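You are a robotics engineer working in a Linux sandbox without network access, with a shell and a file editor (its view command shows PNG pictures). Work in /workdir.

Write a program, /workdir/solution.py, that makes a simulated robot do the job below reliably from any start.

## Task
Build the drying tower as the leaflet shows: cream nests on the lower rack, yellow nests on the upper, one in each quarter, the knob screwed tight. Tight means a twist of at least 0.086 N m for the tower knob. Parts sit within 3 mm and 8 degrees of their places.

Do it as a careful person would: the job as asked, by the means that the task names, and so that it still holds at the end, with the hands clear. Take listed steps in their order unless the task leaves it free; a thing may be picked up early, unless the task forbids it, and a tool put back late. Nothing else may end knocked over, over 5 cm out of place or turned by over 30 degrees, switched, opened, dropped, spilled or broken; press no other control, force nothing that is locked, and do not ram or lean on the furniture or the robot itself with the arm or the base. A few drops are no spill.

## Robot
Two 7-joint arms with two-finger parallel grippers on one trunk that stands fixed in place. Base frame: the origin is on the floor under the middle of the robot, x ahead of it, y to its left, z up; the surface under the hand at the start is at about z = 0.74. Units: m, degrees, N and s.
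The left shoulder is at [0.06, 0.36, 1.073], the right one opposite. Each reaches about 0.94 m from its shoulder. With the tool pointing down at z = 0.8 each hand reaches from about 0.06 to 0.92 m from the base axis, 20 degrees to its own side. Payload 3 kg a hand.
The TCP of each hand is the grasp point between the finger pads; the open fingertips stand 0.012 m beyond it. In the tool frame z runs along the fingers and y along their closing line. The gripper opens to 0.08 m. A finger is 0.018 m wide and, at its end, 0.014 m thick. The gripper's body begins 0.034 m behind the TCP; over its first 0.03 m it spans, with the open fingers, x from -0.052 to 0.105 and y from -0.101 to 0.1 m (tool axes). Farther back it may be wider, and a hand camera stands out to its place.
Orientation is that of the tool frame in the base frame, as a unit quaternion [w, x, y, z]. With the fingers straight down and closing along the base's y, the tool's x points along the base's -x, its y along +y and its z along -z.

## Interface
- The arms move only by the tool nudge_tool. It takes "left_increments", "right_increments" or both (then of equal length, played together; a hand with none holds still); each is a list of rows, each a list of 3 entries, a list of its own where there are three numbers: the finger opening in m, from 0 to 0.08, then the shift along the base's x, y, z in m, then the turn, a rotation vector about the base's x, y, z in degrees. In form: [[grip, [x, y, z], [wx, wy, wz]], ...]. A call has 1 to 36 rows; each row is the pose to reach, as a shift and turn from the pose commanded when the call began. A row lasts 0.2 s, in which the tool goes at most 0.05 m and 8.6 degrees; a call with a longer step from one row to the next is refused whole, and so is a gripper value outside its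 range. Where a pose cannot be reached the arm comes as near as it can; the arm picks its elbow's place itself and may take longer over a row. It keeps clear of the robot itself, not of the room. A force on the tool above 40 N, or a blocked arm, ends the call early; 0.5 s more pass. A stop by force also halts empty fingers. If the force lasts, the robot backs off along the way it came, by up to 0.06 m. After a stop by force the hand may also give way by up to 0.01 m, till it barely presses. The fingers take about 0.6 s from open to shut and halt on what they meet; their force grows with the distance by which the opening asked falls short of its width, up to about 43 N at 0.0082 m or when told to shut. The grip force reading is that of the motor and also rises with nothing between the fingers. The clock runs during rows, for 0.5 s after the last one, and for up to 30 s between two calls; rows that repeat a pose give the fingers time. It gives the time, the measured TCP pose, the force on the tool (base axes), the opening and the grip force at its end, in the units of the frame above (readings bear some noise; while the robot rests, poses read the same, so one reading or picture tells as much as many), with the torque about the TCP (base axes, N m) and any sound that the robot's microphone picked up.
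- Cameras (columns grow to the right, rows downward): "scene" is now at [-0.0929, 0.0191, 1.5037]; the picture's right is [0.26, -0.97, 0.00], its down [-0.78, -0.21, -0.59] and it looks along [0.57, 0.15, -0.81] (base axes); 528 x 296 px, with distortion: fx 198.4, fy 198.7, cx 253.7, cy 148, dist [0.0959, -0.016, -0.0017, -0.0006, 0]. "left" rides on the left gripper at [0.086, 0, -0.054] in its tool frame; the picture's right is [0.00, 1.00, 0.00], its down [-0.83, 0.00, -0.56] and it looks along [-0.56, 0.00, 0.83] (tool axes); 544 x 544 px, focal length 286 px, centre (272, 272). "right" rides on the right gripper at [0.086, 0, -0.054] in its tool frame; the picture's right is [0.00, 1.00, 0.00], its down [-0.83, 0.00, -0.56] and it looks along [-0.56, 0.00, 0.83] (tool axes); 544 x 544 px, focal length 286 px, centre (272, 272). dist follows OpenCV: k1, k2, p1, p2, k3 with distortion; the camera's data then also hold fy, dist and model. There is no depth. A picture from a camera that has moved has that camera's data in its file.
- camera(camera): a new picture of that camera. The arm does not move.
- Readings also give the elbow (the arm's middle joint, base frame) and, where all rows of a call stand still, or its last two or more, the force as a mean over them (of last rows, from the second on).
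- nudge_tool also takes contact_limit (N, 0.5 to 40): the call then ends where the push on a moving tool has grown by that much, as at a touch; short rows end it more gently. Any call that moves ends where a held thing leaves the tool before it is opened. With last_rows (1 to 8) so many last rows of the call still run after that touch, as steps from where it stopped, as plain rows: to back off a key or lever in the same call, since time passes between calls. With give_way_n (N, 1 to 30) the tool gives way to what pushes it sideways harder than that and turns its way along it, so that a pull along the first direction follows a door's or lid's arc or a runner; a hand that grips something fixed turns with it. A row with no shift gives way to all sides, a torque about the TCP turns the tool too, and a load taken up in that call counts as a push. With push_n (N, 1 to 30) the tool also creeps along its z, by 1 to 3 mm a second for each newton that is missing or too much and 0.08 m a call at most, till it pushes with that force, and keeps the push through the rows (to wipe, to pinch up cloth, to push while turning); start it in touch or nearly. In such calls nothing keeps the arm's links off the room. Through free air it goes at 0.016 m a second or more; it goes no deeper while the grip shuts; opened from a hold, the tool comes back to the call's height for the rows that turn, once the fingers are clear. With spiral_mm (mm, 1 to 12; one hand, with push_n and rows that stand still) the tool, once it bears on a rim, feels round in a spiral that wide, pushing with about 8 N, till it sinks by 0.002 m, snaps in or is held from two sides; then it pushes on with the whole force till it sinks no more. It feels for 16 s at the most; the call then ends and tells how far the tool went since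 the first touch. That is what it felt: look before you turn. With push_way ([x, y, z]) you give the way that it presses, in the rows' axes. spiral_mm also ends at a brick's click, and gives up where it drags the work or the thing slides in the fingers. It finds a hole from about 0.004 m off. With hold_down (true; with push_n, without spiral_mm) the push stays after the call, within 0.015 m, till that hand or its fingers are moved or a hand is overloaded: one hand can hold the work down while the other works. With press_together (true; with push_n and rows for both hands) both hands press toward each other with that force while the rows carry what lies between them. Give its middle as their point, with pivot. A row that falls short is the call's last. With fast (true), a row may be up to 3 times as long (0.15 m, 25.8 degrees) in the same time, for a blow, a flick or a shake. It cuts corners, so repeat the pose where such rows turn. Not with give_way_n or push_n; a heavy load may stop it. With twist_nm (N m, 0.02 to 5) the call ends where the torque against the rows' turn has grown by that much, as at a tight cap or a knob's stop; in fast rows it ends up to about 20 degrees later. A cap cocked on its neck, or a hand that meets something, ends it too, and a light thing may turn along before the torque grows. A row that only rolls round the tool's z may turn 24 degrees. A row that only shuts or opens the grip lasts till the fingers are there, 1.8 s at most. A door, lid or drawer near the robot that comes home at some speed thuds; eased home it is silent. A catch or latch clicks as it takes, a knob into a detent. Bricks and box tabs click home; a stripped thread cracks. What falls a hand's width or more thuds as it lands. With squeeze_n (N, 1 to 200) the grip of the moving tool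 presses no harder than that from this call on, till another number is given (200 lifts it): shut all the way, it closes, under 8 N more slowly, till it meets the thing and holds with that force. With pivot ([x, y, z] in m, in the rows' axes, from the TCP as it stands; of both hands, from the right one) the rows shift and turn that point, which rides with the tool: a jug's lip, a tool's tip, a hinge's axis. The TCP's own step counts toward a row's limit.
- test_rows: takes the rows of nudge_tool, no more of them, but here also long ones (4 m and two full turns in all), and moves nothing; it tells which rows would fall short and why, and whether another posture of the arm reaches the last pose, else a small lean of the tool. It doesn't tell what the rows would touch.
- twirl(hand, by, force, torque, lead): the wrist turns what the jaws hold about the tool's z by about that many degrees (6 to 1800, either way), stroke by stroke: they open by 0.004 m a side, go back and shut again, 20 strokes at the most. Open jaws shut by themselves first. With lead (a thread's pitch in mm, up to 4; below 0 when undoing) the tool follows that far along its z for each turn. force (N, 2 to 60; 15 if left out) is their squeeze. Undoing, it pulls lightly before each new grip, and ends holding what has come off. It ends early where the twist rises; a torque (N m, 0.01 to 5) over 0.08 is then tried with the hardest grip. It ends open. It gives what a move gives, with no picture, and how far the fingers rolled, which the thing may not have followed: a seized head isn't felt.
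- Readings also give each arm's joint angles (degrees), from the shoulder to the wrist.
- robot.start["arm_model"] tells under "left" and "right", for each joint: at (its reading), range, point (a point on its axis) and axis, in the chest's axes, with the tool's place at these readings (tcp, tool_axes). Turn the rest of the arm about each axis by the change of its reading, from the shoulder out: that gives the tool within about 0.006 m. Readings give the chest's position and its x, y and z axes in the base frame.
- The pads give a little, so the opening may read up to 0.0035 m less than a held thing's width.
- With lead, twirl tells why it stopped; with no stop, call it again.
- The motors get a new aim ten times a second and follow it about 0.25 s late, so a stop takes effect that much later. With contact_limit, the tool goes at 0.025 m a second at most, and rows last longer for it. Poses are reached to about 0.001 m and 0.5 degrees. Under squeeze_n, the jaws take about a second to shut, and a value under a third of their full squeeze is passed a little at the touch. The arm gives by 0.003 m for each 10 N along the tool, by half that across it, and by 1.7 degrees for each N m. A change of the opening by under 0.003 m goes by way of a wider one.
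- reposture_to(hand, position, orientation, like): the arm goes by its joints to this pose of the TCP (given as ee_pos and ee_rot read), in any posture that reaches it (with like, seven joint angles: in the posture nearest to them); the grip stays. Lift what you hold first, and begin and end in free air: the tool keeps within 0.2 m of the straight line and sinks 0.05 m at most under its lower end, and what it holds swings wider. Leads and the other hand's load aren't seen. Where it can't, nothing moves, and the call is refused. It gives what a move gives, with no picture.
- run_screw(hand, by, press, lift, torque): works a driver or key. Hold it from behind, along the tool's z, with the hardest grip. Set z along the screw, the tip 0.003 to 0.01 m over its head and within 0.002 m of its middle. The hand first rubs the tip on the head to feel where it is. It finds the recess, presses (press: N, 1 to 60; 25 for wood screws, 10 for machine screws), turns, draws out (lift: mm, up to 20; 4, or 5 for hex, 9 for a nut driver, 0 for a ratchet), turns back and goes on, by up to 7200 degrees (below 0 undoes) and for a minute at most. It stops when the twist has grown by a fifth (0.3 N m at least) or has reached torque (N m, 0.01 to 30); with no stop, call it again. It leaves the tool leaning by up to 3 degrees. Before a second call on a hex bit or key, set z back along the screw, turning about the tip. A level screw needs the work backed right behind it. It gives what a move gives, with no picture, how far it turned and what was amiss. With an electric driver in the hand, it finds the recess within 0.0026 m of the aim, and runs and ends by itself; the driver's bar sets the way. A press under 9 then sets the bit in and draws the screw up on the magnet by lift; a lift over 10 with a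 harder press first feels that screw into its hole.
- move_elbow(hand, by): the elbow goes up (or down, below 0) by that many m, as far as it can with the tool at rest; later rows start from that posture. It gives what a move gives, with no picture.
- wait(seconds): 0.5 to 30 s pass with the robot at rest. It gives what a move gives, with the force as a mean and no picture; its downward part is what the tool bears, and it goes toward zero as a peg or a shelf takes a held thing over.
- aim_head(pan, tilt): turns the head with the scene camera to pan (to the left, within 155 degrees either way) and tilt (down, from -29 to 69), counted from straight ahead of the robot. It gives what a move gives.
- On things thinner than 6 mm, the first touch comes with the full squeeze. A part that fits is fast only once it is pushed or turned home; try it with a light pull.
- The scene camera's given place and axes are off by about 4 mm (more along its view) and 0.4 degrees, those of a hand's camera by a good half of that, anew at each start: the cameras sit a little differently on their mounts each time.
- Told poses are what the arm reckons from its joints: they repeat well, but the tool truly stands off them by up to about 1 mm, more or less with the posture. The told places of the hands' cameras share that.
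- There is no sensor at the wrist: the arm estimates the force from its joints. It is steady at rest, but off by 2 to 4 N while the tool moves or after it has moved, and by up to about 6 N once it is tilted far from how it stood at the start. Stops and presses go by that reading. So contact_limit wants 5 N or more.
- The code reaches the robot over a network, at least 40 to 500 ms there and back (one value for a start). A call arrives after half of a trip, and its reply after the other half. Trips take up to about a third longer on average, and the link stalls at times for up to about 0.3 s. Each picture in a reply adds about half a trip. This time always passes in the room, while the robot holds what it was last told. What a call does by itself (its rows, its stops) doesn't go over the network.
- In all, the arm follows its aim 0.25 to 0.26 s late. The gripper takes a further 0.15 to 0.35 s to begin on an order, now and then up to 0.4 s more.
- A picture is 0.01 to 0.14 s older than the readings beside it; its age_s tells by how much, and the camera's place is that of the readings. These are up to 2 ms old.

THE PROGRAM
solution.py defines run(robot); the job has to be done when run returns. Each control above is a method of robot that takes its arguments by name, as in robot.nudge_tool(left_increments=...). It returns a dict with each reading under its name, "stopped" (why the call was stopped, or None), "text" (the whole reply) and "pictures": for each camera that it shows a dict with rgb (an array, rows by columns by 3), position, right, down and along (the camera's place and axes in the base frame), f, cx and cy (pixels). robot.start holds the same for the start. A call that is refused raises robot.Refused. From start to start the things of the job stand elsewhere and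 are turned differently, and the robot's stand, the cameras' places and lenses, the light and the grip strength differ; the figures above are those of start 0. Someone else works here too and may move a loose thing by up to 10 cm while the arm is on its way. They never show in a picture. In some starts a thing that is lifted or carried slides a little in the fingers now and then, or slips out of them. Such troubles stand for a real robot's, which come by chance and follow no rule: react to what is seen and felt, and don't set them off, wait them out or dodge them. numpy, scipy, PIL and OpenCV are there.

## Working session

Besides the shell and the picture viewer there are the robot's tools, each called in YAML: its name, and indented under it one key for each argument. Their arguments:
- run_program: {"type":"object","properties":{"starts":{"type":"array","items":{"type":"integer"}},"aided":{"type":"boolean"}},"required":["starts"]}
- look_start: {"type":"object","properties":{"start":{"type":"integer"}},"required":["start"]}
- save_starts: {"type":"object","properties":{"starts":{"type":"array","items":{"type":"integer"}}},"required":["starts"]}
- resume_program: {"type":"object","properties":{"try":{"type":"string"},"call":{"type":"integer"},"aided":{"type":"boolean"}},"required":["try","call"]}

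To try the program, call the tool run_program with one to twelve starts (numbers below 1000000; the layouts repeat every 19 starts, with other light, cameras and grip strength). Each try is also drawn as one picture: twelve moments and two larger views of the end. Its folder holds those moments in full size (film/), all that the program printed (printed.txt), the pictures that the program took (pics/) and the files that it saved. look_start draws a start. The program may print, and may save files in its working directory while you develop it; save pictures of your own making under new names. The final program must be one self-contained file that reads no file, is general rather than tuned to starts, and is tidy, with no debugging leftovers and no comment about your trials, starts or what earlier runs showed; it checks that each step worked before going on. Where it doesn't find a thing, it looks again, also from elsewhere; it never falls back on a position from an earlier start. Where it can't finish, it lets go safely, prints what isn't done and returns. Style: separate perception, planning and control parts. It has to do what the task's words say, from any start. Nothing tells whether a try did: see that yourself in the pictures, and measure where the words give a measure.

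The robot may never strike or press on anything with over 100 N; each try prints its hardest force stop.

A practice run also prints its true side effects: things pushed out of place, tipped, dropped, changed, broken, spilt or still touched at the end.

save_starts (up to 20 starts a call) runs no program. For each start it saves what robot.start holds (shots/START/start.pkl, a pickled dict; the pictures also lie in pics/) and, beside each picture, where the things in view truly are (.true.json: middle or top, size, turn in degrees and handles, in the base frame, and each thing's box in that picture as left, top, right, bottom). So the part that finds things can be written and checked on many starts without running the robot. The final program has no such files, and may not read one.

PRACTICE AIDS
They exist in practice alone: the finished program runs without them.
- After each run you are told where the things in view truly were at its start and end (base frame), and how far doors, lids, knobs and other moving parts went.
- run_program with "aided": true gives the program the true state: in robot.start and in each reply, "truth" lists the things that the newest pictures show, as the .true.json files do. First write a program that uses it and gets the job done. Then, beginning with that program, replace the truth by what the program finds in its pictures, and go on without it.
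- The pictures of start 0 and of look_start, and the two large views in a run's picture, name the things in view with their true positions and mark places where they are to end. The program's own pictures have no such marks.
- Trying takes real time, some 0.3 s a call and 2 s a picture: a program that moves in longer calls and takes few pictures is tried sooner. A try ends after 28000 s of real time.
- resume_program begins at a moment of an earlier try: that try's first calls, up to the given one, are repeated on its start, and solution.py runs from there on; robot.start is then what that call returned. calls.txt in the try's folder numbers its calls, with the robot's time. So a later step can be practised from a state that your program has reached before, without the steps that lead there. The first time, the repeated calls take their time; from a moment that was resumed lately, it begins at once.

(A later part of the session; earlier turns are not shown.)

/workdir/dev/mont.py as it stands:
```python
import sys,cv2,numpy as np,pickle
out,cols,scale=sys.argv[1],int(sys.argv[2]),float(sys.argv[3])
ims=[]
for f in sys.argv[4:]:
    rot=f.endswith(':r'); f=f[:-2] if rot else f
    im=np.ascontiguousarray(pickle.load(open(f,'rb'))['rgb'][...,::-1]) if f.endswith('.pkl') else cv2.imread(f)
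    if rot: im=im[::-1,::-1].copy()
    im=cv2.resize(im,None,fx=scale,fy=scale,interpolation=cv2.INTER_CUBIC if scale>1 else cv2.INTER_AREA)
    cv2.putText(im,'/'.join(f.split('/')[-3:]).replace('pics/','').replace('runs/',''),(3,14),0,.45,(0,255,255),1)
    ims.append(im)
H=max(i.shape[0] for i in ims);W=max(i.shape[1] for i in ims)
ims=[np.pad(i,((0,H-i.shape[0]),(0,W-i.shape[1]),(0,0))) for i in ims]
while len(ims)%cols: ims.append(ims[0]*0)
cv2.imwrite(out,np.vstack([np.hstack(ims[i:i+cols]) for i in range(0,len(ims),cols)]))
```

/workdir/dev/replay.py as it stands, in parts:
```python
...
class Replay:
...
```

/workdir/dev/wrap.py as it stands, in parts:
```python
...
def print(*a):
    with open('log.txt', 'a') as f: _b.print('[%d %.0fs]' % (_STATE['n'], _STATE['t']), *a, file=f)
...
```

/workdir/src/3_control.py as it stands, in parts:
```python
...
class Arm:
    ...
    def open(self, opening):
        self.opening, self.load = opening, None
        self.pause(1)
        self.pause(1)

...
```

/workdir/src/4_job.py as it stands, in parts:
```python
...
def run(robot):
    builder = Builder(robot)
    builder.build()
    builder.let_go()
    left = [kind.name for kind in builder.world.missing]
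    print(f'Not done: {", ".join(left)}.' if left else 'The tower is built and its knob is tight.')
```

```bash
cd /workdir; for s in 0 10 8 14 15 1; do echo == $s; grep -v stock runs/010_start$s/log.txt | cut -c1-200; done
```

```text
== 0
[34 65s] Moving a cream nest aside.
[45 116s] Trouble: the cream nest is not in the hand as it was.
[82 185s]    in hand rack [0.  0.  0.3] 0.1 m0.95
[85 191s] The rack went 49.6 mm down the rod.
[90 195s] seated [-4.36888954e-04  3.33062674e-05  1.80489313e-03] 0.9857978820800781
[103 221s]    in hand cream nest [ 0.  -0.  -0.9] 0.0 m0.93
[112 234s] The cream nest lies 1.5 mm from its place.
[124 251s]    in hand cream nest [-0.   0.  -0.3] 0.0 m0.91
[133 263s] The cream nest lies 1.1 mm from its place.
[142 285s] STOPPED nudge_tool stopped in row 1 (left hand): the held thing left the tool; the commanded pose is now the measured one
[147 290s]    in hand cream nest [ 0.   0.  -0.2] 0.0 m0.87
[155 301s] The cream nest lies 1.9 mm from its place.
[170 332s]    in hand cream nest [ 0.  -0.  -0.3] 0.0 m0.99
[178 343s] The cream nest lies 1.4 mm from its place.
[191 366s]    in hand spacer [-4.   0.   2.1] 5.9 m0.99
[193 371s] The spacer went 64.6 mm down the rod.
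[197 375s] seated [ 0.          0.         -0.00310478] 0.7649468779563904
[210 395s]    in hand rack [0.1 0.  0. ] 0.1 m0.98
[214 401s] The rack went 32.9 mm down the rod.
[219 405s] seated [-0.00036218  0.00080544  0.00020751] 0.9860495924949646
[232 428s]    in hand yellow nest [ 0.   0.  -0.3] 0.0 m0.88
[240 439s] The yellow nest lies 1.3 mm from its place.
[251 456s]    in hand yellow nest [0.  0.  0.4] 0.0 m0.93
[258 466s] The yellow nest lies 1.2 mm from its place.
[270 488s]    in hand yellow nest [ 0.  -0.  -0.6] 0.0 m0.84
[278 498s] The yellow nest lies 0.5 mm from its place.
[290 520s]    in hand yellow nest [-0.   0.  -0.1] 0.0 m0.90
[297 530s] The yellow nest lies 2.3 mm from its place.
[310 553s]    in hand yellow nest [ 0.  -0.   1.9] 0.0 m0.82
[317 562s] The yellow nest lies 1.0 mm from its place.
[331 590s]    in hand knob [-1.  -0.  -0.2] 1.1 m0.81
[333 593s] The knob went 7.1 mm down the rod.
[336 768s] STOPPED twirl the twist at the wrist rose to the torque asked for
[340 772s] seated [-0.00202562  0.00027657 -0.00071294] 0.9169897437095642 True
[341 776s] The tower is built and its knob is tight.
== 10
[34 71s] Moving a yellow nest aside.
[48 130s]    in hand yellow nest [ 0.   0.  -1.9] 0.0 m0.77
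[53 138s] Moving the foot to where both hands can work on it.
[82 187s]    in hand rack [ 0.2  0.  -0. ] 0.1 m0.99
[85 193s] The rack went 49.1 mm down the rod.
[90 197s] seated [0.00011116 0.00012391 0.0007738 ] 0.9927326440811157
[103 224s]    in hand cream nest [ 0.  -0.   0.1] 0.0 m0.93
[110 235s] The cream nest lies 1.9 mm from its place.
[121 255s]    in hand cream nest [0.  0.  0.8] 0.0 m0.84
[129 267s] The cream nest lies 0.7 mm from its place.
[143 298s]    in hand cream nest [ 0.   0.  -0.9] 0.0 m0.88
[150 308s] The cream nest lies 0.7 mm from its place.
[161 328s]    in hand cream nest [ 0.   0.  -0.1] 0.0 m0.98
[169 340s] The cream nest lies 0.8 mm from its place.
[181 362s]    in hand spacer [-0.4 -0.   0.3] 0.5 m0.97
[184 367s] The spacer went 16.8 mm down the rod.
[188 370s] seated [ 0.          0.         -0.00116977] 0.7873761653900146
[201 391s]    in hand rack [ 0.1  0.  -0. ] 0.1 m0.99
[204 396s] The rack went 17.4 mm down the rod.
[208 400s] seated [-0.00057122  0.00058426  0.00033852] 0.9949210286140442
[221 426s]    in hand yellow nest [-0. -0.  4.] 0.0 m0.87
[229 437s] The yellow nest lies 0.8 mm from its place.
[243 465s]    in hand yellow nest [ 0.   0.  -0.4] 0.0 m0.99
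[250 476s] The yellow nest lies 0.6 mm from its place.
[264 506s]    in hand yellow nest [-0.  -0.   0.2] 0.0 m0.86
[271 516s] The yellow nest lies 1.8 mm from its place.
[280 534s] Bringing a yellow nest nearer.
[282 536s]    in hand yellow nest [-0.1  0.  -0.3] 0.0 m0.88
[298 562s]    in hand yellow nest [ 0.   0.  -0.2] 0.0 m0.91
[305 572s] The yellow nest lies 2.6 mm from its place.
[319 603s]    in hand yellow nest [ 0.  -0.   1.5] 0.0 m0.97
[327 615s] The yellow nest lies 0.9 mm from its place.
[327 615s] Trouble: no knob can be reached.
[382 730s] The yellow nest lies 1.0 mm from its place.
[386 741s] The yellow nest lies 0.8 mm from its place.
[388 746s] The yellow nest lies 1.2 mm from its place.
[390 750s] The yellow nest lies 1.5 mm from its place.
[390 750s] Trouble: no knob can be reached.
[446 866s] The yellow nest lies 1.1 mm from its place.
[450 878s] The yellow nest lies 0.9 mm from its place.
[452 883s] The yellow nest lies 0.9 mm from its place.
[454 888s] The yellow nest lies 1.8 mm from its place.
[454 888s] Trouble: no knob can be reached.
[510 1004s] The yellow nest lies 1.0 mm from its place.
[514 1016s] The yellow nest lies 0.4 mm from its place.
[516 1021s] The yellow nest lies 1.0 mm from its place.
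[518 1026s] The yellow nest lies 1.8 mm from its place.
[518 1026s] Trouble: no knob can be reached.
[574 1140s] The yellow nest lies 1.2 mm from its place.
[578 1152s] The yellow nest lies 0.5 mm from its place.
[580 1157s] The yellow nest lies 0.6 mm from its place.
[582 1161s] The yellow nest lies 1.8 mm from its place.
[582 1161s] Trouble: no knob can be reached.
[584 1170s] Not done: knob.
== 8
[34 68s] Moving a cream nest aside.
[48 124s]    in hand cream nest [-0.  -0.  -0.1] 0.0 m0.94
[69 160s]    in hand rack [0.2 0.  0.1] 0.1 m0.94
[71 164s] The rack went 48.9 mm down the rod.
[76 168s] seated [-1.93062443e-04  1.95609093e-06  1.07142379e-03] 0.9876963496208191
[90 196s]    in hand cream nest [-0.  -0.  -0.2] 0.0 m0.90
[98 208s] The cream nest lies 1.4 mm from its place.
[109 227s]    in hand cream nest [-0.  0.  0.] 0.0 m0.90
[118 239s] The cream nest lies 0.4 mm from its place.
[129 258s]    in hand cream nest [0.  0.  1.5] 0.0 m0.97
[136 268s] The cream nest lies 0.4 mm from its place.
[149 293s]    in hand cream nest [-0.  -0.  -0.8] 0.0 m0.69
[156 303s] The cream nest lies 0.7 mm from its place.
[168 322s]    in hand spacer [-1.2  0.   0.7] 4.2 m0.94
[172 329s] The spacer went 35.1 mm down the rod.
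[176 333s] seated [ 0.         0.        -0.0016966] 0.7229543328285217
[191 360s] STOPPED nudge_tool stopped in row 8 (left hand): the held thing left the tool; the commanded pose is now the measured one
[192 362s] Trouble: the rack slipped out of the fingers.
[213 407s] The cream nest lies 0.0 mm from its place.
[216 413s] The cream nest lies 0.7 mm from its place.
[221 426s] The cream nest lies 0.2 mm from its place.
[224 432s] The cream nest lies 1.7 mm from its place.
[240 462s]    in hand rack [-0.1 -0.   0.1] 0.3 m0.94
[243 467s] The rack went 33.0 mm down the rod.
[248 471s] seated [0.00014505 0.00016158 0.00056218] 0.9905229806900024
[262 496s]    in hand yellow nest [ 0.  -0.  -0.1] 0.0 m0.99
[271 508s] The yellow nest lies 0.4 mm from its place.
[282 526s]    in hand yellow nest [-0.  -0.   0.6] 0.0 m0.92
[289 536s] The yellow nest lies 1.2 mm from its place.
[300 553s]    in hand yellow nest [ 0.  -0.   0.2] 0.0 m0.89
[307 563s] The yellow nest lies 1.1 mm from its place.
[308 567s] Trouble: the right hand fell short of its goal.
[327 603s] The yellow nest lies 0.2 mm from its place.
[332 615s] The yellow nest lies 1.2 mm from its place.
[337 627s] The yellow nest lies 0.5 mm from its place.
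[339 634s] Trouble: the right hand fell short of its goal.
[357 668s] The yellow nest lies 0.2 mm from its place.
[362 679s] The yellow nest lies 0.9 mm from its place.
[367 691s] The yellow nest lies 1.3 mm from its place.
[369 700s] Trouble: the right hand fell short of its goal.
[387 734s] The yellow nest lies 0.3 mm from its place.
[392 746s] The yellow nest lies 0.5 mm from its place.
[397 758s] The yellow nest lies 1.3 mm from its place.
[399 765s] Trouble: the right hand fell short of its goal.
[401 774s] Not done: yellow nest, knob.
== 14
[34 67s] Moving the foot to where both hands can work on it.
[66 154s]    in hand rack [ 0.1 -0.  -0. ] 0.0 m0.96
[68 159s] The rack went 48.8 mm down the rod.
[73 163s] seated [ 0.00026984  0.00077282 -0.00049475] 0.9896798729896545
[86 188s]    in hand cream nest [ 0.  -0.   1.7] 0.0 m0.89
[93 198s] The cream nest lies 0.9 mm from its place.
[105 220s]    in hand cream nest [-0.   0.  -0.9] 0.0 m0.78
[114 233s] The cream nest lies 1.3 mm from its place.
[127 259s]    in hand cream nest [ 0. -0.  1.] 0.0 m0.97
[134 269s] The cream nest lies 1.5 mm from its place.
[146 291s]    in hand cream nest [ 0.  -0.   0.3] 0.0 m0.99
[153 301s] The cream nest lies 1.9 mm from its place.
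[165 323s]    in hand spacer [ 0.9 -0.  -6.4] 28.6 m0.93
[170 330s] The spacer went 3.1 mm down the rod.
[171 332s] Trouble: the spacer missed the rod.
[172 336s] STOPPED nudge_tool stopped in row 17 (left hand): the held thing left the tool; the commanded pose is now the measured one
[173 337s] Trouble: the spacer slipped out of the fingers.
[233 472s] The cream nest lies 1.9 mm from its place.
[238 484s] The cream nest lies 0.8 mm from its place.
[240 489s] The cream nest lies 1.7 mm from its place.
[244 502s] The cream nest lies 1.5 mm from its place.
[244 502s] Trouble: no spacer can be reached.
[301 632s] The cream nest lies 1.9 mm from its place.
[306 645s] The cream nest lies 0.9 mm from its place.
[308 649s] The cream nest lies 1.8 mm from its place.
[312 662s] The cream nest lies 1.6 mm from its place.
[312 662s] Trouble: no spacer can be reached.
[367 786s] The cream nest lies 1.4 mm from its place.
[371 797s] The cream nest lies 1.8 mm from its place.
[375 809s] The cream nest lies 0.9 mm from its place.
[377 813s] The cream nest lies 1.5 mm from its place.
[377 813s] Trouble: no spacer can be reached.
[380 823s] Not done: spacer, rack, yellow nest, yellow nest, yellow nest, yellow nest, knob.
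== 15
[33 64s] Moving a spacer aside.
[47 120s]    in hand spacer [ 2.7 -0.  -3.9] 3.6 m0.89
[53 128s] Moving the foot to where both hands can work on it.
[84 178s]    in hand rack [-0.2 -0.  -0.5] 0.9 m0.99
[88 184s] The rack went 48.3 mm down the rod.
[93 188s] seated [ 0.00012908 -0.00038548  0.00016106] 0.988308846950531
[101 207s] STOPPED nudge_tool stopped in row 1 (right hand): the held thing left the tool; the commanded pose is now the measured one
[106 214s]    in hand cream nest [ 0.  -0.   6.2] 0.0 m0.93
[113 224s] The cream nest lies 1.0 mm from its place.
[125 245s]    in hand cream nest [-0.   0.   0.5] 0.0 m0.96
[133 256s] The cream nest lies 1.1 mm from its place.
[145 276s]    in hand cream nest [0.  0.  6.9] 0.0 m0.98
[153 287s] The cream nest lies 0.7 mm from its place.
[167 312s]    in hand cream nest [0. 0. 0.] 0.0 m0.77
[174 321s] The cream nest lies 1.5 mm from its place.
[188 346s]    in hand spacer [-1.4  0.   0.7] 0.3 m0.87
[192 352s] The spacer went 17.3 mm down the rod.
[196 355s] seated [ 0.          0.         -0.00091532] 0.7448519468307495
[196 355s] Moving a yellow nest aside.
[205 368s] STOPPED nudge_tool stopped in row 6 (right hand): the held thing left the tool; the commanded pose is now the measured one
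[206 369s] Trouble: the yellow nest slipped out of the fingers.
[264 492s] The cream nest lies 0.9 mm from its place.
[269 504s] The cream nest lies 1.4 mm from its place.
[274 516s] The cream nest lies 0.6 mm from its place.
[277 522s] The cream nest lies 1.5 mm from its place.
[277 522s] Moving a yellow nest aside.
[288 538s]    in hand yellow nest [ 0.   0.  -0.4] 0.0 m0.92
[308 572s]    in hand rack [-0.3 -0.  -0. ] 0.2 m0.95
[311 577s] The rack went 33.0 mm down the rod.
[316 581s] seated [ 4.77547372e-04  3.19373365e-04 -4.90879754e-05] 0.9906968474388123
[329 606s]    in hand yellow nest [-0.  -0.   0.9] 0.0 m0.97
[338 618s] The yellow nest lies 1.5 mm from its place.
[349 636s]    in hand yellow nest [-0.   0.   1.9] 0.0 m0.99
[356 645s] The yellow nest lies 0.1 mm from its place.
[370 670s]    in hand yellow nest [-0.  -0.  -0.3] 0.0 m0.89
[379 682s] The yellow nest lies 1.9 mm from its place.
[383 696s] Trouble: the right hand fell short of its goal.
[421 773s] The yellow nest lies 1.0 mm from its place.
[423 778s] The yellow nest lies 2.1 mm from its place.
[428 790s] The yellow nest lies 1.3 mm from its place.
[439 807s]    in hand yellow nest [-0.  0.  2.] 0.0 m0.98
[447 818s] The yellow nest lies 2.1 mm from its place.
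[461 840s]    in hand yellow nest [ 0.  -0.   0.5] 0.0 m1.00
[468 850s] The yellow nest lies 0.4 mm from its place.
[472 864s] Trouble: the right hand fell short of its goal.
[510 940s] The yellow nest lies 0.9 mm from its place.
[514 951s] The yellow nest lies 1.0 mm from its place.
[516 955s] The yellow nest lies 1.5 mm from its place.
[517 960s] Traceback (most recent call last):
  File "solution.py", line 1505, in run
    try: _run(_Rec(robot))
         ~~~~^^^^^^^^^^^^^
  File "solution.py", line 1480, in run
    builder.build()
    ~~~~~~~~~~~~~^^
  File "solution.py", line 1470, in build
    self.step()
    ~~~~~~~~~^^
  File "solution.py", line 1434, in step
    arm = self.pick(part, option)
  File "solution.py", line 1261, in pick
    arm = self.reach_for(part, option)
  File "solution.py", line 1242, in reach_for
    self.travel(arm, raised(pose, HOVER))
    ~~~~~~~~~~~^^^^^^^^^^^^^^^^^^^^^^^^^^
  File "solution.py", line 1119, in travel
    arm.move(route(self.world, arm.hand, arm.pose, unwound(arm.hand, pose), arm.points))
    ~~~~~~~~^^^^^^^^^^^^^^^^^^^^^^^^^^^^^^^^^^^^^^^^^^^^^^^^^^^^^^^^^^^^^^^^^^^^^^^^^^^^
  File "solution.py", line 1040, in move
    if not self.play(np.concatenate([np.vstack([leg, leg[-1], leg[-1]]) for leg in legs])):
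           ~~~~~~~~~^^^^^^^^^^^^^^^^^^^^^^^^^^^^^^^^^^^^^^^^^^^^^^^^^^^^^^^^^^^^^^^^^^^^^^
  File "solution.py", line 1030, in play
    ended = self.send(batch[:, :3] - self.pose[:3], turns, **options)
  File "solution.py", line 1020, in send
    self.reply = self.robot.nudge_tool(**{f'{self.hand}_increments': rows}, **options)
                 ~~~~~~~~~~~~~~~~~~~~~^^^^^^^^^^^^^^^^^^^^^^^^^^^^^^^^^^^^^^^^^^^^^^^^
  File "solution.py", line 1500, in call
    r = getattr(s._r, name)(**kw); s._keep(name, kw, r); return r
           ~~~~~~~~~~~~^^
Refused: row 1 steps farther than a row can; nothing moved

== 1
[34 73s] Moving a cream nest aside.
[43 121s] Trouble: the cream nest is not in the hand as it was.
[79 196s]    in hand rack [-0.1  0.   3.6] 0.1 m0.97
[81 201s] The rack went 52.8 mm down the rod.
[86 206s] seated [ 0.00023912 -0.00051298  0.0007938 ] 0.9930182099342346
[99 232s]    in hand cream nest [-0.   0.  -0.4] 0.0 m0.94
[106 243s] The cream nest lies 0.9 mm from its place.
[111 258s] Trouble: the cream nest is not where it was.
[130 305s] The cream nest lies 0.8 mm from its place.
[142 332s]    in hand cream nest [-0.   0.  -0.6] 0.0 m0.91
[149 342s] The cream nest lies 1.5 mm from its place.
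[152 357s] Traceback (most recent call last):
  File "solution.py", line 1505, in run
    try: _run(_Rec(robot))
         ~~~~^^^^^^^^^^^^^
  File "solution.py", line 1480, in run
    builder.build()
    ~~~~~~~~~~~~~^^
  File "solution.py", line 1470, in build
    self.step()
    ~~~~~~~~~^^
  File "solution.py", line 1434, in step
    arm = self.pick(part, option)
  File "solution.py", line 1261, in pick
    arm = self.reach_for(part, option)
  File "solution.py", line 1242, in reach_for
    self.travel(arm, raised(pose, HOVER))
    ~~~~~~~~~~~^^^^^^^^^^^^^^^^^^^^^^^^^^
  File "solution.py", line 1119, in travel
    arm.move(route(self.world, arm.hand, arm.pose, unwound(arm.hand, pose), arm.points))
    ~~~~~~~~^^^^^^^^^^^^^^^^^^^^^^^^^^^^^^^^^^^^^^^^^^^^^^^^^^^^^^^^^^^^^^^^^^^^^^^^^^^^
  File "solution.py", line 1040, in move
    if not self.play(np.concatenate([np.vstack([leg, leg[-1], leg[-1]]) for leg in legs])):
           ~~~~~~~~~^^^^^^^^^^^^^^^^^^^^^^^^^^^^^^^^^^^^^^^^^^^^^^^^^^^^^^^^^^^^^^^^^^^^^^
  File "solution.py", line 1030, in play
    ended = self.send(batch[:, :3] - self.pose[:3], turns, **options)
  File "solution.py", line 1020, in send
    self.reply = self.robot.nudge_tool(**{f'{self.hand}_increments': rows}, **options)
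                 ~~~~~~~~~~~~~~~~~~~~~^^^^^^^^^^^^^^^^^^^^^^^^^^^^^^^^^^^^^^^^^^^^^^^^
  File "solution.py", line 1500, in call
    r = getattr(s._r, name)(**kw); s._keep(name, kw, r); return r
           ~~~~~~~~~~~~^^
Refused: row 1 steps farther than a row can; nothing moved
```

```bash
cd /workdir && python3 dev/carry.py 010_start{0,10,8,14,15,1} | cut -c1-180
```

```text
010_start0
  r 43 cream nest 45 [ 0.5 -0.8  9.2] t0 y148 | 47 [ 1.2 -0.2  8.9] t1 y148
  l 77 rack 79 [ 1.9  2.6 10.1] t0 y-134 | 82 [ 1.2  1.5 10. ] t0 y-134 | 86 [ 2.   2.1 10.5] t0 y-135
  r 98 cream nest 100 [-0.2 -0.2  7.2] t0 y-160 | 103 [0.  0.4 6.8] t0 y-160
  r 119 cream nest 121 [ 0.  -0.9  7.5] t0 y-143 | 124 [ 0.  -0.7  7.6] t0 y-143
  l 142  LOST 142 | 144 [ 3.2 -1.2  7.9] t0 y62 | 147 [ 3.3 -0.8  7.9] t0 y62
  r 164 cream nest 166 [-0.5  0.1  6.9] t0 y-133 | 170 [-0.6  0.3  7.2] t0 y-133
  l 186 spacer 188 [-1.1 -0.9 16.3] t0 y44 | 191 [-0.6 -0.4 15.5] t1 y44
  l 205 rack 207 [-1.  -0.7 10.2] t0 y-135 | 210 [ 0.3 -0.3 10.9] t0 y-135 | 215 [ 0.4 -0.6 10.3] t0 y-135
  r 227 yellow nest 229 [-1.4  0.1  7.2] t0 y14 | 232 [-1.  -0.5  6.7] t1 y14
  r 246 yellow nest 248 [-0.7 -0.5  7.4] t0 y109 | 251 [-1.   0.3  7.6] t0 y109
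  r 265 yellow nest 267 [0.6 0.  7.1] t0 y24 | 270 [ 0.1 -0.3  6.7] t0 y24
  r 284 yellow nest 286 [-0.6 -0.1  7.3] t0 y-124 | 290 [-0.6  0.6  7. ] t0 y-124
  r 304 yellow nest 306 [ 0.2 -0.4 12.8] t0 y51 | 310 [-0.2  0.6 12.9] t0 y50
  l 326 knob 328 [2.8 0.5 9.2] t0 y-46 | 331 [-0.6 -0.1  7.8] t0 y-46
010_start10
  r 43 yellow nest 45 [ 0.8 -0.2  7.7] t0 y28 | 48 [ 0.6 -0.6  8.1] t0 y28
  l 61  
  l 77 rack 79 [ 0.8  0.9 10.3] t0 y-136 | 82 [ 0.6  0.4 10.6] t0 y-135 | 86 [ 0.2  1.3 11.2] t0 y-135
  r 98 cream nest 100 [ 1.3 -0.3  6.9] t0 y165 | 103 [0.6 0.3 7. ] t1 y165
  r 116 cream nest 118 [-1.4 -0.1  8. ] t0 y62 | 121 [-0.1  0.2  8.9] t1 y59
  l 138 cream nest 140 [-0.4 -0.4  7.9] t0 y-85 | 143 [0.2 1.  7.5] t0 y-85
  l 156 cream nest 158 [-0.1  0.7  7.4] t0 y-36 | 161 [-0.5  0.8  7.9] t0 y-37
  l 176 spacer 178 [-0.8  0.4 16.4] t0 y-134 | 181 [ 0.1  0.7 16.6] t0 y-134
  l 196 rack 198 [ 0.3  0.8 10. ] t0 y-135 | 201 [ 0.4  0.7 10.3] t0 y-135
  r 216 yellow nest 218 [0.5 0.3 7.7] t0 y9 | 221 [ 0.4 -0.2 10.7] t0 y11
  l 238 yellow nest 240 [0.3 1.2 7.9] t0 y-53 | 243 [0.5 0.6 7.4] t1 y-53
  r 258 yellow nest 260 [ 0.4 -0.1  8. ] t0 y26 | 264 [0.1 0.7 8.3] t1 y27
  r 277 yellow nest 279 [ 1.  -0.2  9.1] t0 y49 | 282 [ 1.7 -0.2  9.2] t0 y49
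  r 293 yellow nest 295 [-0.7 -0.   7.5] t0 y38 | 298 [-1.4  0.1  7.2] t0 y37
  l 313 yellow nest 315 [ 0.8 -0.6 12.6] t0 y-138 | 319 [-0.1  0.7 12.4] t0 y-138
010_start8
  r 43 cream nest 45 [2.2 0.8 9. ] t0 y-115 | 48 [ 2.3 -0.1  9.4] t0 y-115
  l 64 rack 66 [-0.5  0.3 10.3] t0 y-135 | 69 [0.1 0.6 9.9] t0 y-135 | 72 [ 0.2 -0.4 10.4] t1 y-135
  r 85 cream nest 87 [-0.1 -0.3  7.7] t0 y175 | 90 [-0.1 -0.3  7.7] t0 y175
  r 104 cream nest 106 [0.3 0.2 8.1] t0 y179 | 109 [0.2 0.4 8.4] t1 y179
  r 124 cream nest 126 [0.  0.1 7.3] t0 y129 | 129 [0.5 0.1 8.2] t0 y127
  r 142 cream nest 144 [-0.2  0.   7.1] t0 y-139 | 149 [-0.3 -0.4  6.8] t0 y-139
  r 163 spacer 165 [ 1.5  0.6 16.1] t1 y-93 | 168 [ 1.2  0.4 15.8] t0 y-94
  l 187 rack 189 [-0.1 -0.2  9.9] t0 y-45 | LOST 191
  l 235 rack 237 [-0.8 -0.3  9.9] t0 y-45 | 240 [-1.4 -0.2 10.1] t0 y-44 | 244 [-1.3  0.5  9.9] t0 y-44
  r 257 yellow nest 259 [1.5 0.4 7.8] t0 y-66 | 262 [1.1 0.1 8.4] t0 y-65
  r 277 yellow nest 279 [0.5 0.2 7.6] t0 y57 | 282 [0.6 0.6 7.2] t1 y58
  r 295 yellow nest 297 [ 1.6 -0.   7.5] t0 y8 | 300 [ 0.7 -0.2  7.3] t0 y8
010_start14
  r 43  
  l 61 rack 63 [-1.1 -0.3  9.6] t0 y-135 | 66 [-1.6 -0.2  9.6] t0 y-135 | 69 [-1.  -1.   9.8] t0 y-135
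  r 81 cream nest 83 [-0.5 -0.6  7.5] t0 y46 | 86 [-0.4  0.2  8.3] t0 y49
  r 99 cream nest 101 [-0.7 -0.6  7.8] t0 y116 | 105 [-0.5 -0.1  8.3] t0 y117
  r 120 cream nest 122 [-0.2  0.1  7.8] t0 y-17 | 127 [0.5 0.2 9.2] t1 y-10
  r 141 cream nest 143 [-0.7 -0.1  8.2] t0 y152 | 146 [-1.   0.3  8.2] t0 y153
  l 160 spacer 162 [-1.4 -0.3 16.7] t0 y102 | 165 [-1.  -0.4 16.5] t0 y102 | LOST 172
010_start15
  r 42 spacer 44 [ 1.6 -0.6 16. ] t0 y14 | 47 [ 1.9 -0.4 16.3] t0 y14
  l 62  
  l 79 rack 81 [-0.   0.1  9.9] t0 y-135 | 84 [-0.5 -0.6 10.1] t0 y-135 | 89 [-0.7 -0.4 10.6] t0 y-136
  r 101  LOST 101 | 103 [ 0.1 -0.2  7.6] t0 y55 | 106 [-0.4  0.2 13.5] t0 y57
  r 120 cream nest 122 [ 1.8 -0.2  7.9] t0 y-23 | 125 [ 2.  -1.   7.9] t1 y-23
  r 140 cream nest 142 [0.2 0.3 7.7] t0 y-80 | 145 [ 0.6  0.2 14.8] t1 y-79
  l 162 cream nest 164 [-0.8 -0.3  8.1] t0 y134 | 167 [0.  0.3 8.6] t0 y134
  r 183 spacer 185 [ 1.7 -0.2 16.4] t1 y15 | 188 [ 1.5 -0.3 16. ] t1 y15
  r 202 yellow nest 204 [0.9 0.5 7.2] t0 y50 | LOST 205
  r 283 yellow nest 285 [ 0.8 -0.4  7.9] t0 y51 | 288 [0.8 0.1 8. ] t0 y52
  l 303 rack 305 [ 0.6  0.5 10.4] t0 y-135 | 308 [-0.   0.7 10.4] t1 y-135 | 312 [ 0.6 -0.4 10.4] t0 y-135
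  r 324 yellow nest 326 [ 0.  -0.2  7.6] t0 y52 | 329 [0.4 0.7 7.6] t0 y52
  r 344 yellow nest 346 [ 1.5 -0.3  7.5] t0 y-157 | 349 [ 1.5 -0.6  9.4] t1 y-156
  l 365 yellow nest 367 [-2.   0.6  7.6] t0 y78 | 370 [-1.9 -0.2  7.3] t0 y78
  r 434 yellow nest 436 [ 1.5  0.1 12.7] t0 y-97 | 439 [ 0.2 -0.4 12.2] t0 y-97
  l 456 yellow nest 458 [ 0.5 -0.2 12.7] t0 y-103 | 461 [ 0.8  0.3 12.3] t1 y-102
010_start1
  l 41 cream nest 43 [1.6 0.6 9.9] t0 y5 | 45 [ 2.3  0.1 10. ] t0 y6
  l 74 rack 76 [ 0.1  0.5 10.2] t0 y-135 | 79 [-0.2  0.  13.6] t0 y-135 | 82 [-0.3  0.  14. ] t0 y-135
  r 94 cream nest 96 [0.5 0.3 8.1] t0 y-71 | 99 [-0.  -1.   7.7] t1 y-71
  r 137 cream nest 139 [-0.2 -0.3  7.2] t0 y-114 | 142 [ 0.6 -0.2  7.5] t0 y-114
```

```bash
cd /workdir && python3 - <<'EOF'
exec(open('dev/replay.py').read())
import subprocess
fs=[]
for s,cs in ((0,(45,188,191,197)),(1,(43,)),(14,(162,165)),(15,(44,47,196)),(0,(331,340))):
    R=Replay(f'runs/010_start{s}'); fs+=[R.pic[c] for c in cs]
subprocess.run(['python3','dev/mont.py','/tmp/m.png','4','0.8']+[f+':r' for f in fs])
for s,cs in ((0,(142,)),(15,(101,382,383,516,517)),(8,(308,)),(1,(150,151,152))):
    R=Replay(f'runs/010_start{s}')
    for c in cs:
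        n,kw,r=R.L[c]; print('-----',s,c,n,[(k,(len(v),np.round(v[-1][1],3).tolist(),np.round(v[-1][2]).tolist()) if 'incr' in k else v) for k,v in kw.items()])
        h='left' if 'left_increments' in kw else 'right'
        print('\n'.join(l for l in r['text'].splitlines() if not l.startswith(('left_' if h=='right' else 'right_','chest','head'))))
EOF
```

```text
----- 0 142 nudge_tool [('left_increments', (1, [0.0, 0.0, 0.0], [0.0, 0.0, 0.0])), ('squeeze_n', 3)]
time_s: 284.6
left_ee_pos: [0.3663, -0.072, 0.756]
left_ee_rot: [0.0, 0.939, 0.343, 0.0]
left_force: [-0.5, 0.3, -0.1]
left_mean force: [-0.31, 0.39, -0.28]
left_moment: [-0.19, -0.09, 0.11]
left_grip_width: 0.0495
left_finger_force: 9.4
left_joint angles: [-86.5, -39.6, 145.9, 125.5, 48.0, 28.7, -118.2]
left_elbow: [0.0912, 0.1041, 1.2729]
left joints allow a turn about the tool's z of: [100.0, 0.0]
stopped in row 1 (left hand): the held thing left the tool; the commanded pose is now the measured one
----- 15 101 nudge_tool [('right_increments', (1, [0.0, 0.0, 0.0], [0.0, 0.0, 0.0])), ('squeeze_n', 3)]
time_s: 206.8
right_ee_pos: [0.7277, -0.0399, 0.7556]
right_ee_rot: [0.0, 0.865, -0.502, 0.001]
right_force: [-1.5, -1.6, -0.4]
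right_mean force: [-1.7, -1.48, -0.3]
right_moment: [0.14, -0.13, 0.03]
right_grip_width: 0.0492
right_finger_force: 8.5
right_joint angles: [-128.5, -68.2, 141.5, 70.9, 44.4, 55.5, -113.6]
right_elbow: [0.2979, -0.144, 1.1311]
right joints allow a turn about the tool's z of: [240.0, -100.0]
stopped in row 1 (right hand): the held thing left the tool; the commanded pose is now the measured one
----- 15 382 nudge_tool [('right_increments', (20, [0.35, 0.204, 0.0], [-31.0, 10.0, 140.0]))]
time_s: 692.6
right_ee_pos: [0.7303, -0.2367, 1.0607]
right_ee_rot: [0.066, 0.927, -0.309, 0.204]
right_force: [-0.9, -2.9, -1.0]
right_moment: [0.21, -0.02, 0.12]
right_grip_width: 0.0682
right_finger_force: 0.1
right_joint angles: [-103.5, -44.6, 103.5, 102.8, 33.3, 49.1, -149.8]
right_elbow: [0.1931, -0.1499, 1.2839]
right joints allow a turn about the tool's z of: [280.0, -80.0]
----- 15 383 nudge_tool [('right_increments', (19, [0.139, 0.082, -0.251], [-2.0, -11.0, 57.0]))]
time_s: 696.1
right_ee_pos: [0.8711, -0.1534, 0.8944]
right_ee_rot: [-0.048, 0.94, 0.16, 0.297]
right_force: [-3.9, -0.6, -1.3]
right_moment: [0.04, -0.38, 0.0]
right_grip_width: 0.0682
right_finger_force: 0.1
right_joint angles: [-152.8, -54.3, 164.1, 75.8, 36.8, 18.8, -209.2]
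right_elbow: [0.3401, -0.242, 1.193]
right hand out of reach, approached as far as the arm can: row 15 (row 15: joint 3, 7 at its end (1 is at the shoulder); short by 0.013 m and 1.0 degrees)
right joints allow a turn about the tool's z of: [340.0, 0.0]
----- 15 516 camera [('camera', 'right')]
taken
----- 15 517 nudge_tool [('right_increments', (20, [0.335, -0.265, 0.0], [-22.0, -34.0, 102.0]))]
time_s: 960.5
right_ee_pos: [0.7921, -0.1458, 0.8934]
right_ee_rot: [-0.04, 0.947, 0.137, 0.287]
right_force: [-2.2, -1.8, -0.8]
right_moment: [0.21, -0.18, 0.0]
right_grip_width: 0.0697
right_finger_force: 0.0
right_joint angles: [-146.3, -42.4, 163.7, 97.6, 39.8, 9.6, -209.2]
right_elbow: [0.2988, -0.2291, 1.2529]
right hand out of reach, approached as far as the arm can: row 15 (row 15: joint 3, 7 at its end (1 is at the shoulder); short by 0.012 m and 4.0 degrees)
right joints allow a turn about the tool's z of: [340.0, 0.0]
----- 8 308 nudge_tool [('right_increments', (19, [0.312, -0.336, -0.082], [2.0, -35.0, 14.0]))]
time_s: 567.2
right_ee_pos: [0.9059, -0.2973, 0.8787]
right_ee_rot: [-0.024, 0.951, 0.078, 0.298]
right_force: [-1.0, 1.8, -0.9]
right_moment: [-0.09, -0.04, -0.26]
right_grip_width: 0.0679
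right_finger_force: 0.0
right_joint angles: [-163.5, -58.4, 163.9, 70.6, 37.0, 20.2, -208.6]
right_elbow: [0.364, -0.2943, 1.1709]
right hand out of reach, approached as far as the arm can: row 15 (row 15: joint 1, 3, 7 at its end (1 is at the shoulder); short by 0.014 m and 0.0 degrees)
right joints allow a turn about the tool's z of: [340.0, 0.0]
----- 1 150 nudge_tool [('right_increments', (20, [-0.027, -0.3, 0.221], [-0.0, 0.0, -88.0]))]
time_s: 347.6
right_ee_pos: [0.408, -0.1399, 1.0603]
right_ee_rot: [0.001, -0.693, 0.721, 0.002]
right_force: [0.2, 1.5, -1.4]
right_moment: [-0.05, 0.13, 0.06]
right_grip_width: 0.0604
right_finger_force: 0.0
right_joint angles: [-48.7, -67.6, 63.4, 139.0, 56.0, 89.1, -100.5]
right_elbow: [-0.0679, -0.102, 1.2279]
right joints allow a turn about the tool's z of: [230.0, -140.0]
----- 1 151 nudge_tool [('right_increments', (14, [-0.028, -0.3, -0.0], [-0.0, 0.0, -88.0]))]
time_s: 351.2
right_ee_pos: [0.3791, -0.4401, 1.0598]
right_ee_rot: [-0.003, -0.002, 1.0, -0.001]
right_force: [-1.9, 0.8, -1.7]
right_mean force: [-1.55, 1.36, -2.52]
right_moment: [-0.03, -0.21, -0.07]
right_grip_width: 0.0604
right_finger_force: 0.0
right_joint angles: [-81.5, -72.3, 53.9, 151.9, 50.0, 89.9, -59.4]
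right_elbow: [0.0841, -0.0669, 1.215]
right joints allow a turn about the tool's z of: [190.0, -250.0]
----- 1 152 nudge_tool [('left_increments', (20, [-0.023, -0.629, -0.073], [0.0, 0.0, -110.0]))]
time_s: 357.0
left_ee_pos: [0.3589, -0.131, 1.0602]
left_ee_rot: [0.0, 0.765, 0.644, 0.003]
left_force: [2.8, 2.0, -1.0]
left_moment: [-0.11, 0.24, 0.1]
left_grip_width: 0.0678
left_finger_force: 0.0
left_joint angles: [163.6, -42.0, -89.5, 110.6, -44.1, 75.5, -11.5]
left_elbow: [0.2861, 0.3401, 1.308]
left hand out of reach, approached as far as the arm can: row 15 (row 15: joint 1 at its end (1 is at the shoulder); short by 0.018 m and 3.0 degrees)
left joints allow a turn about the tool's z of: [200.0, -10.0]
```

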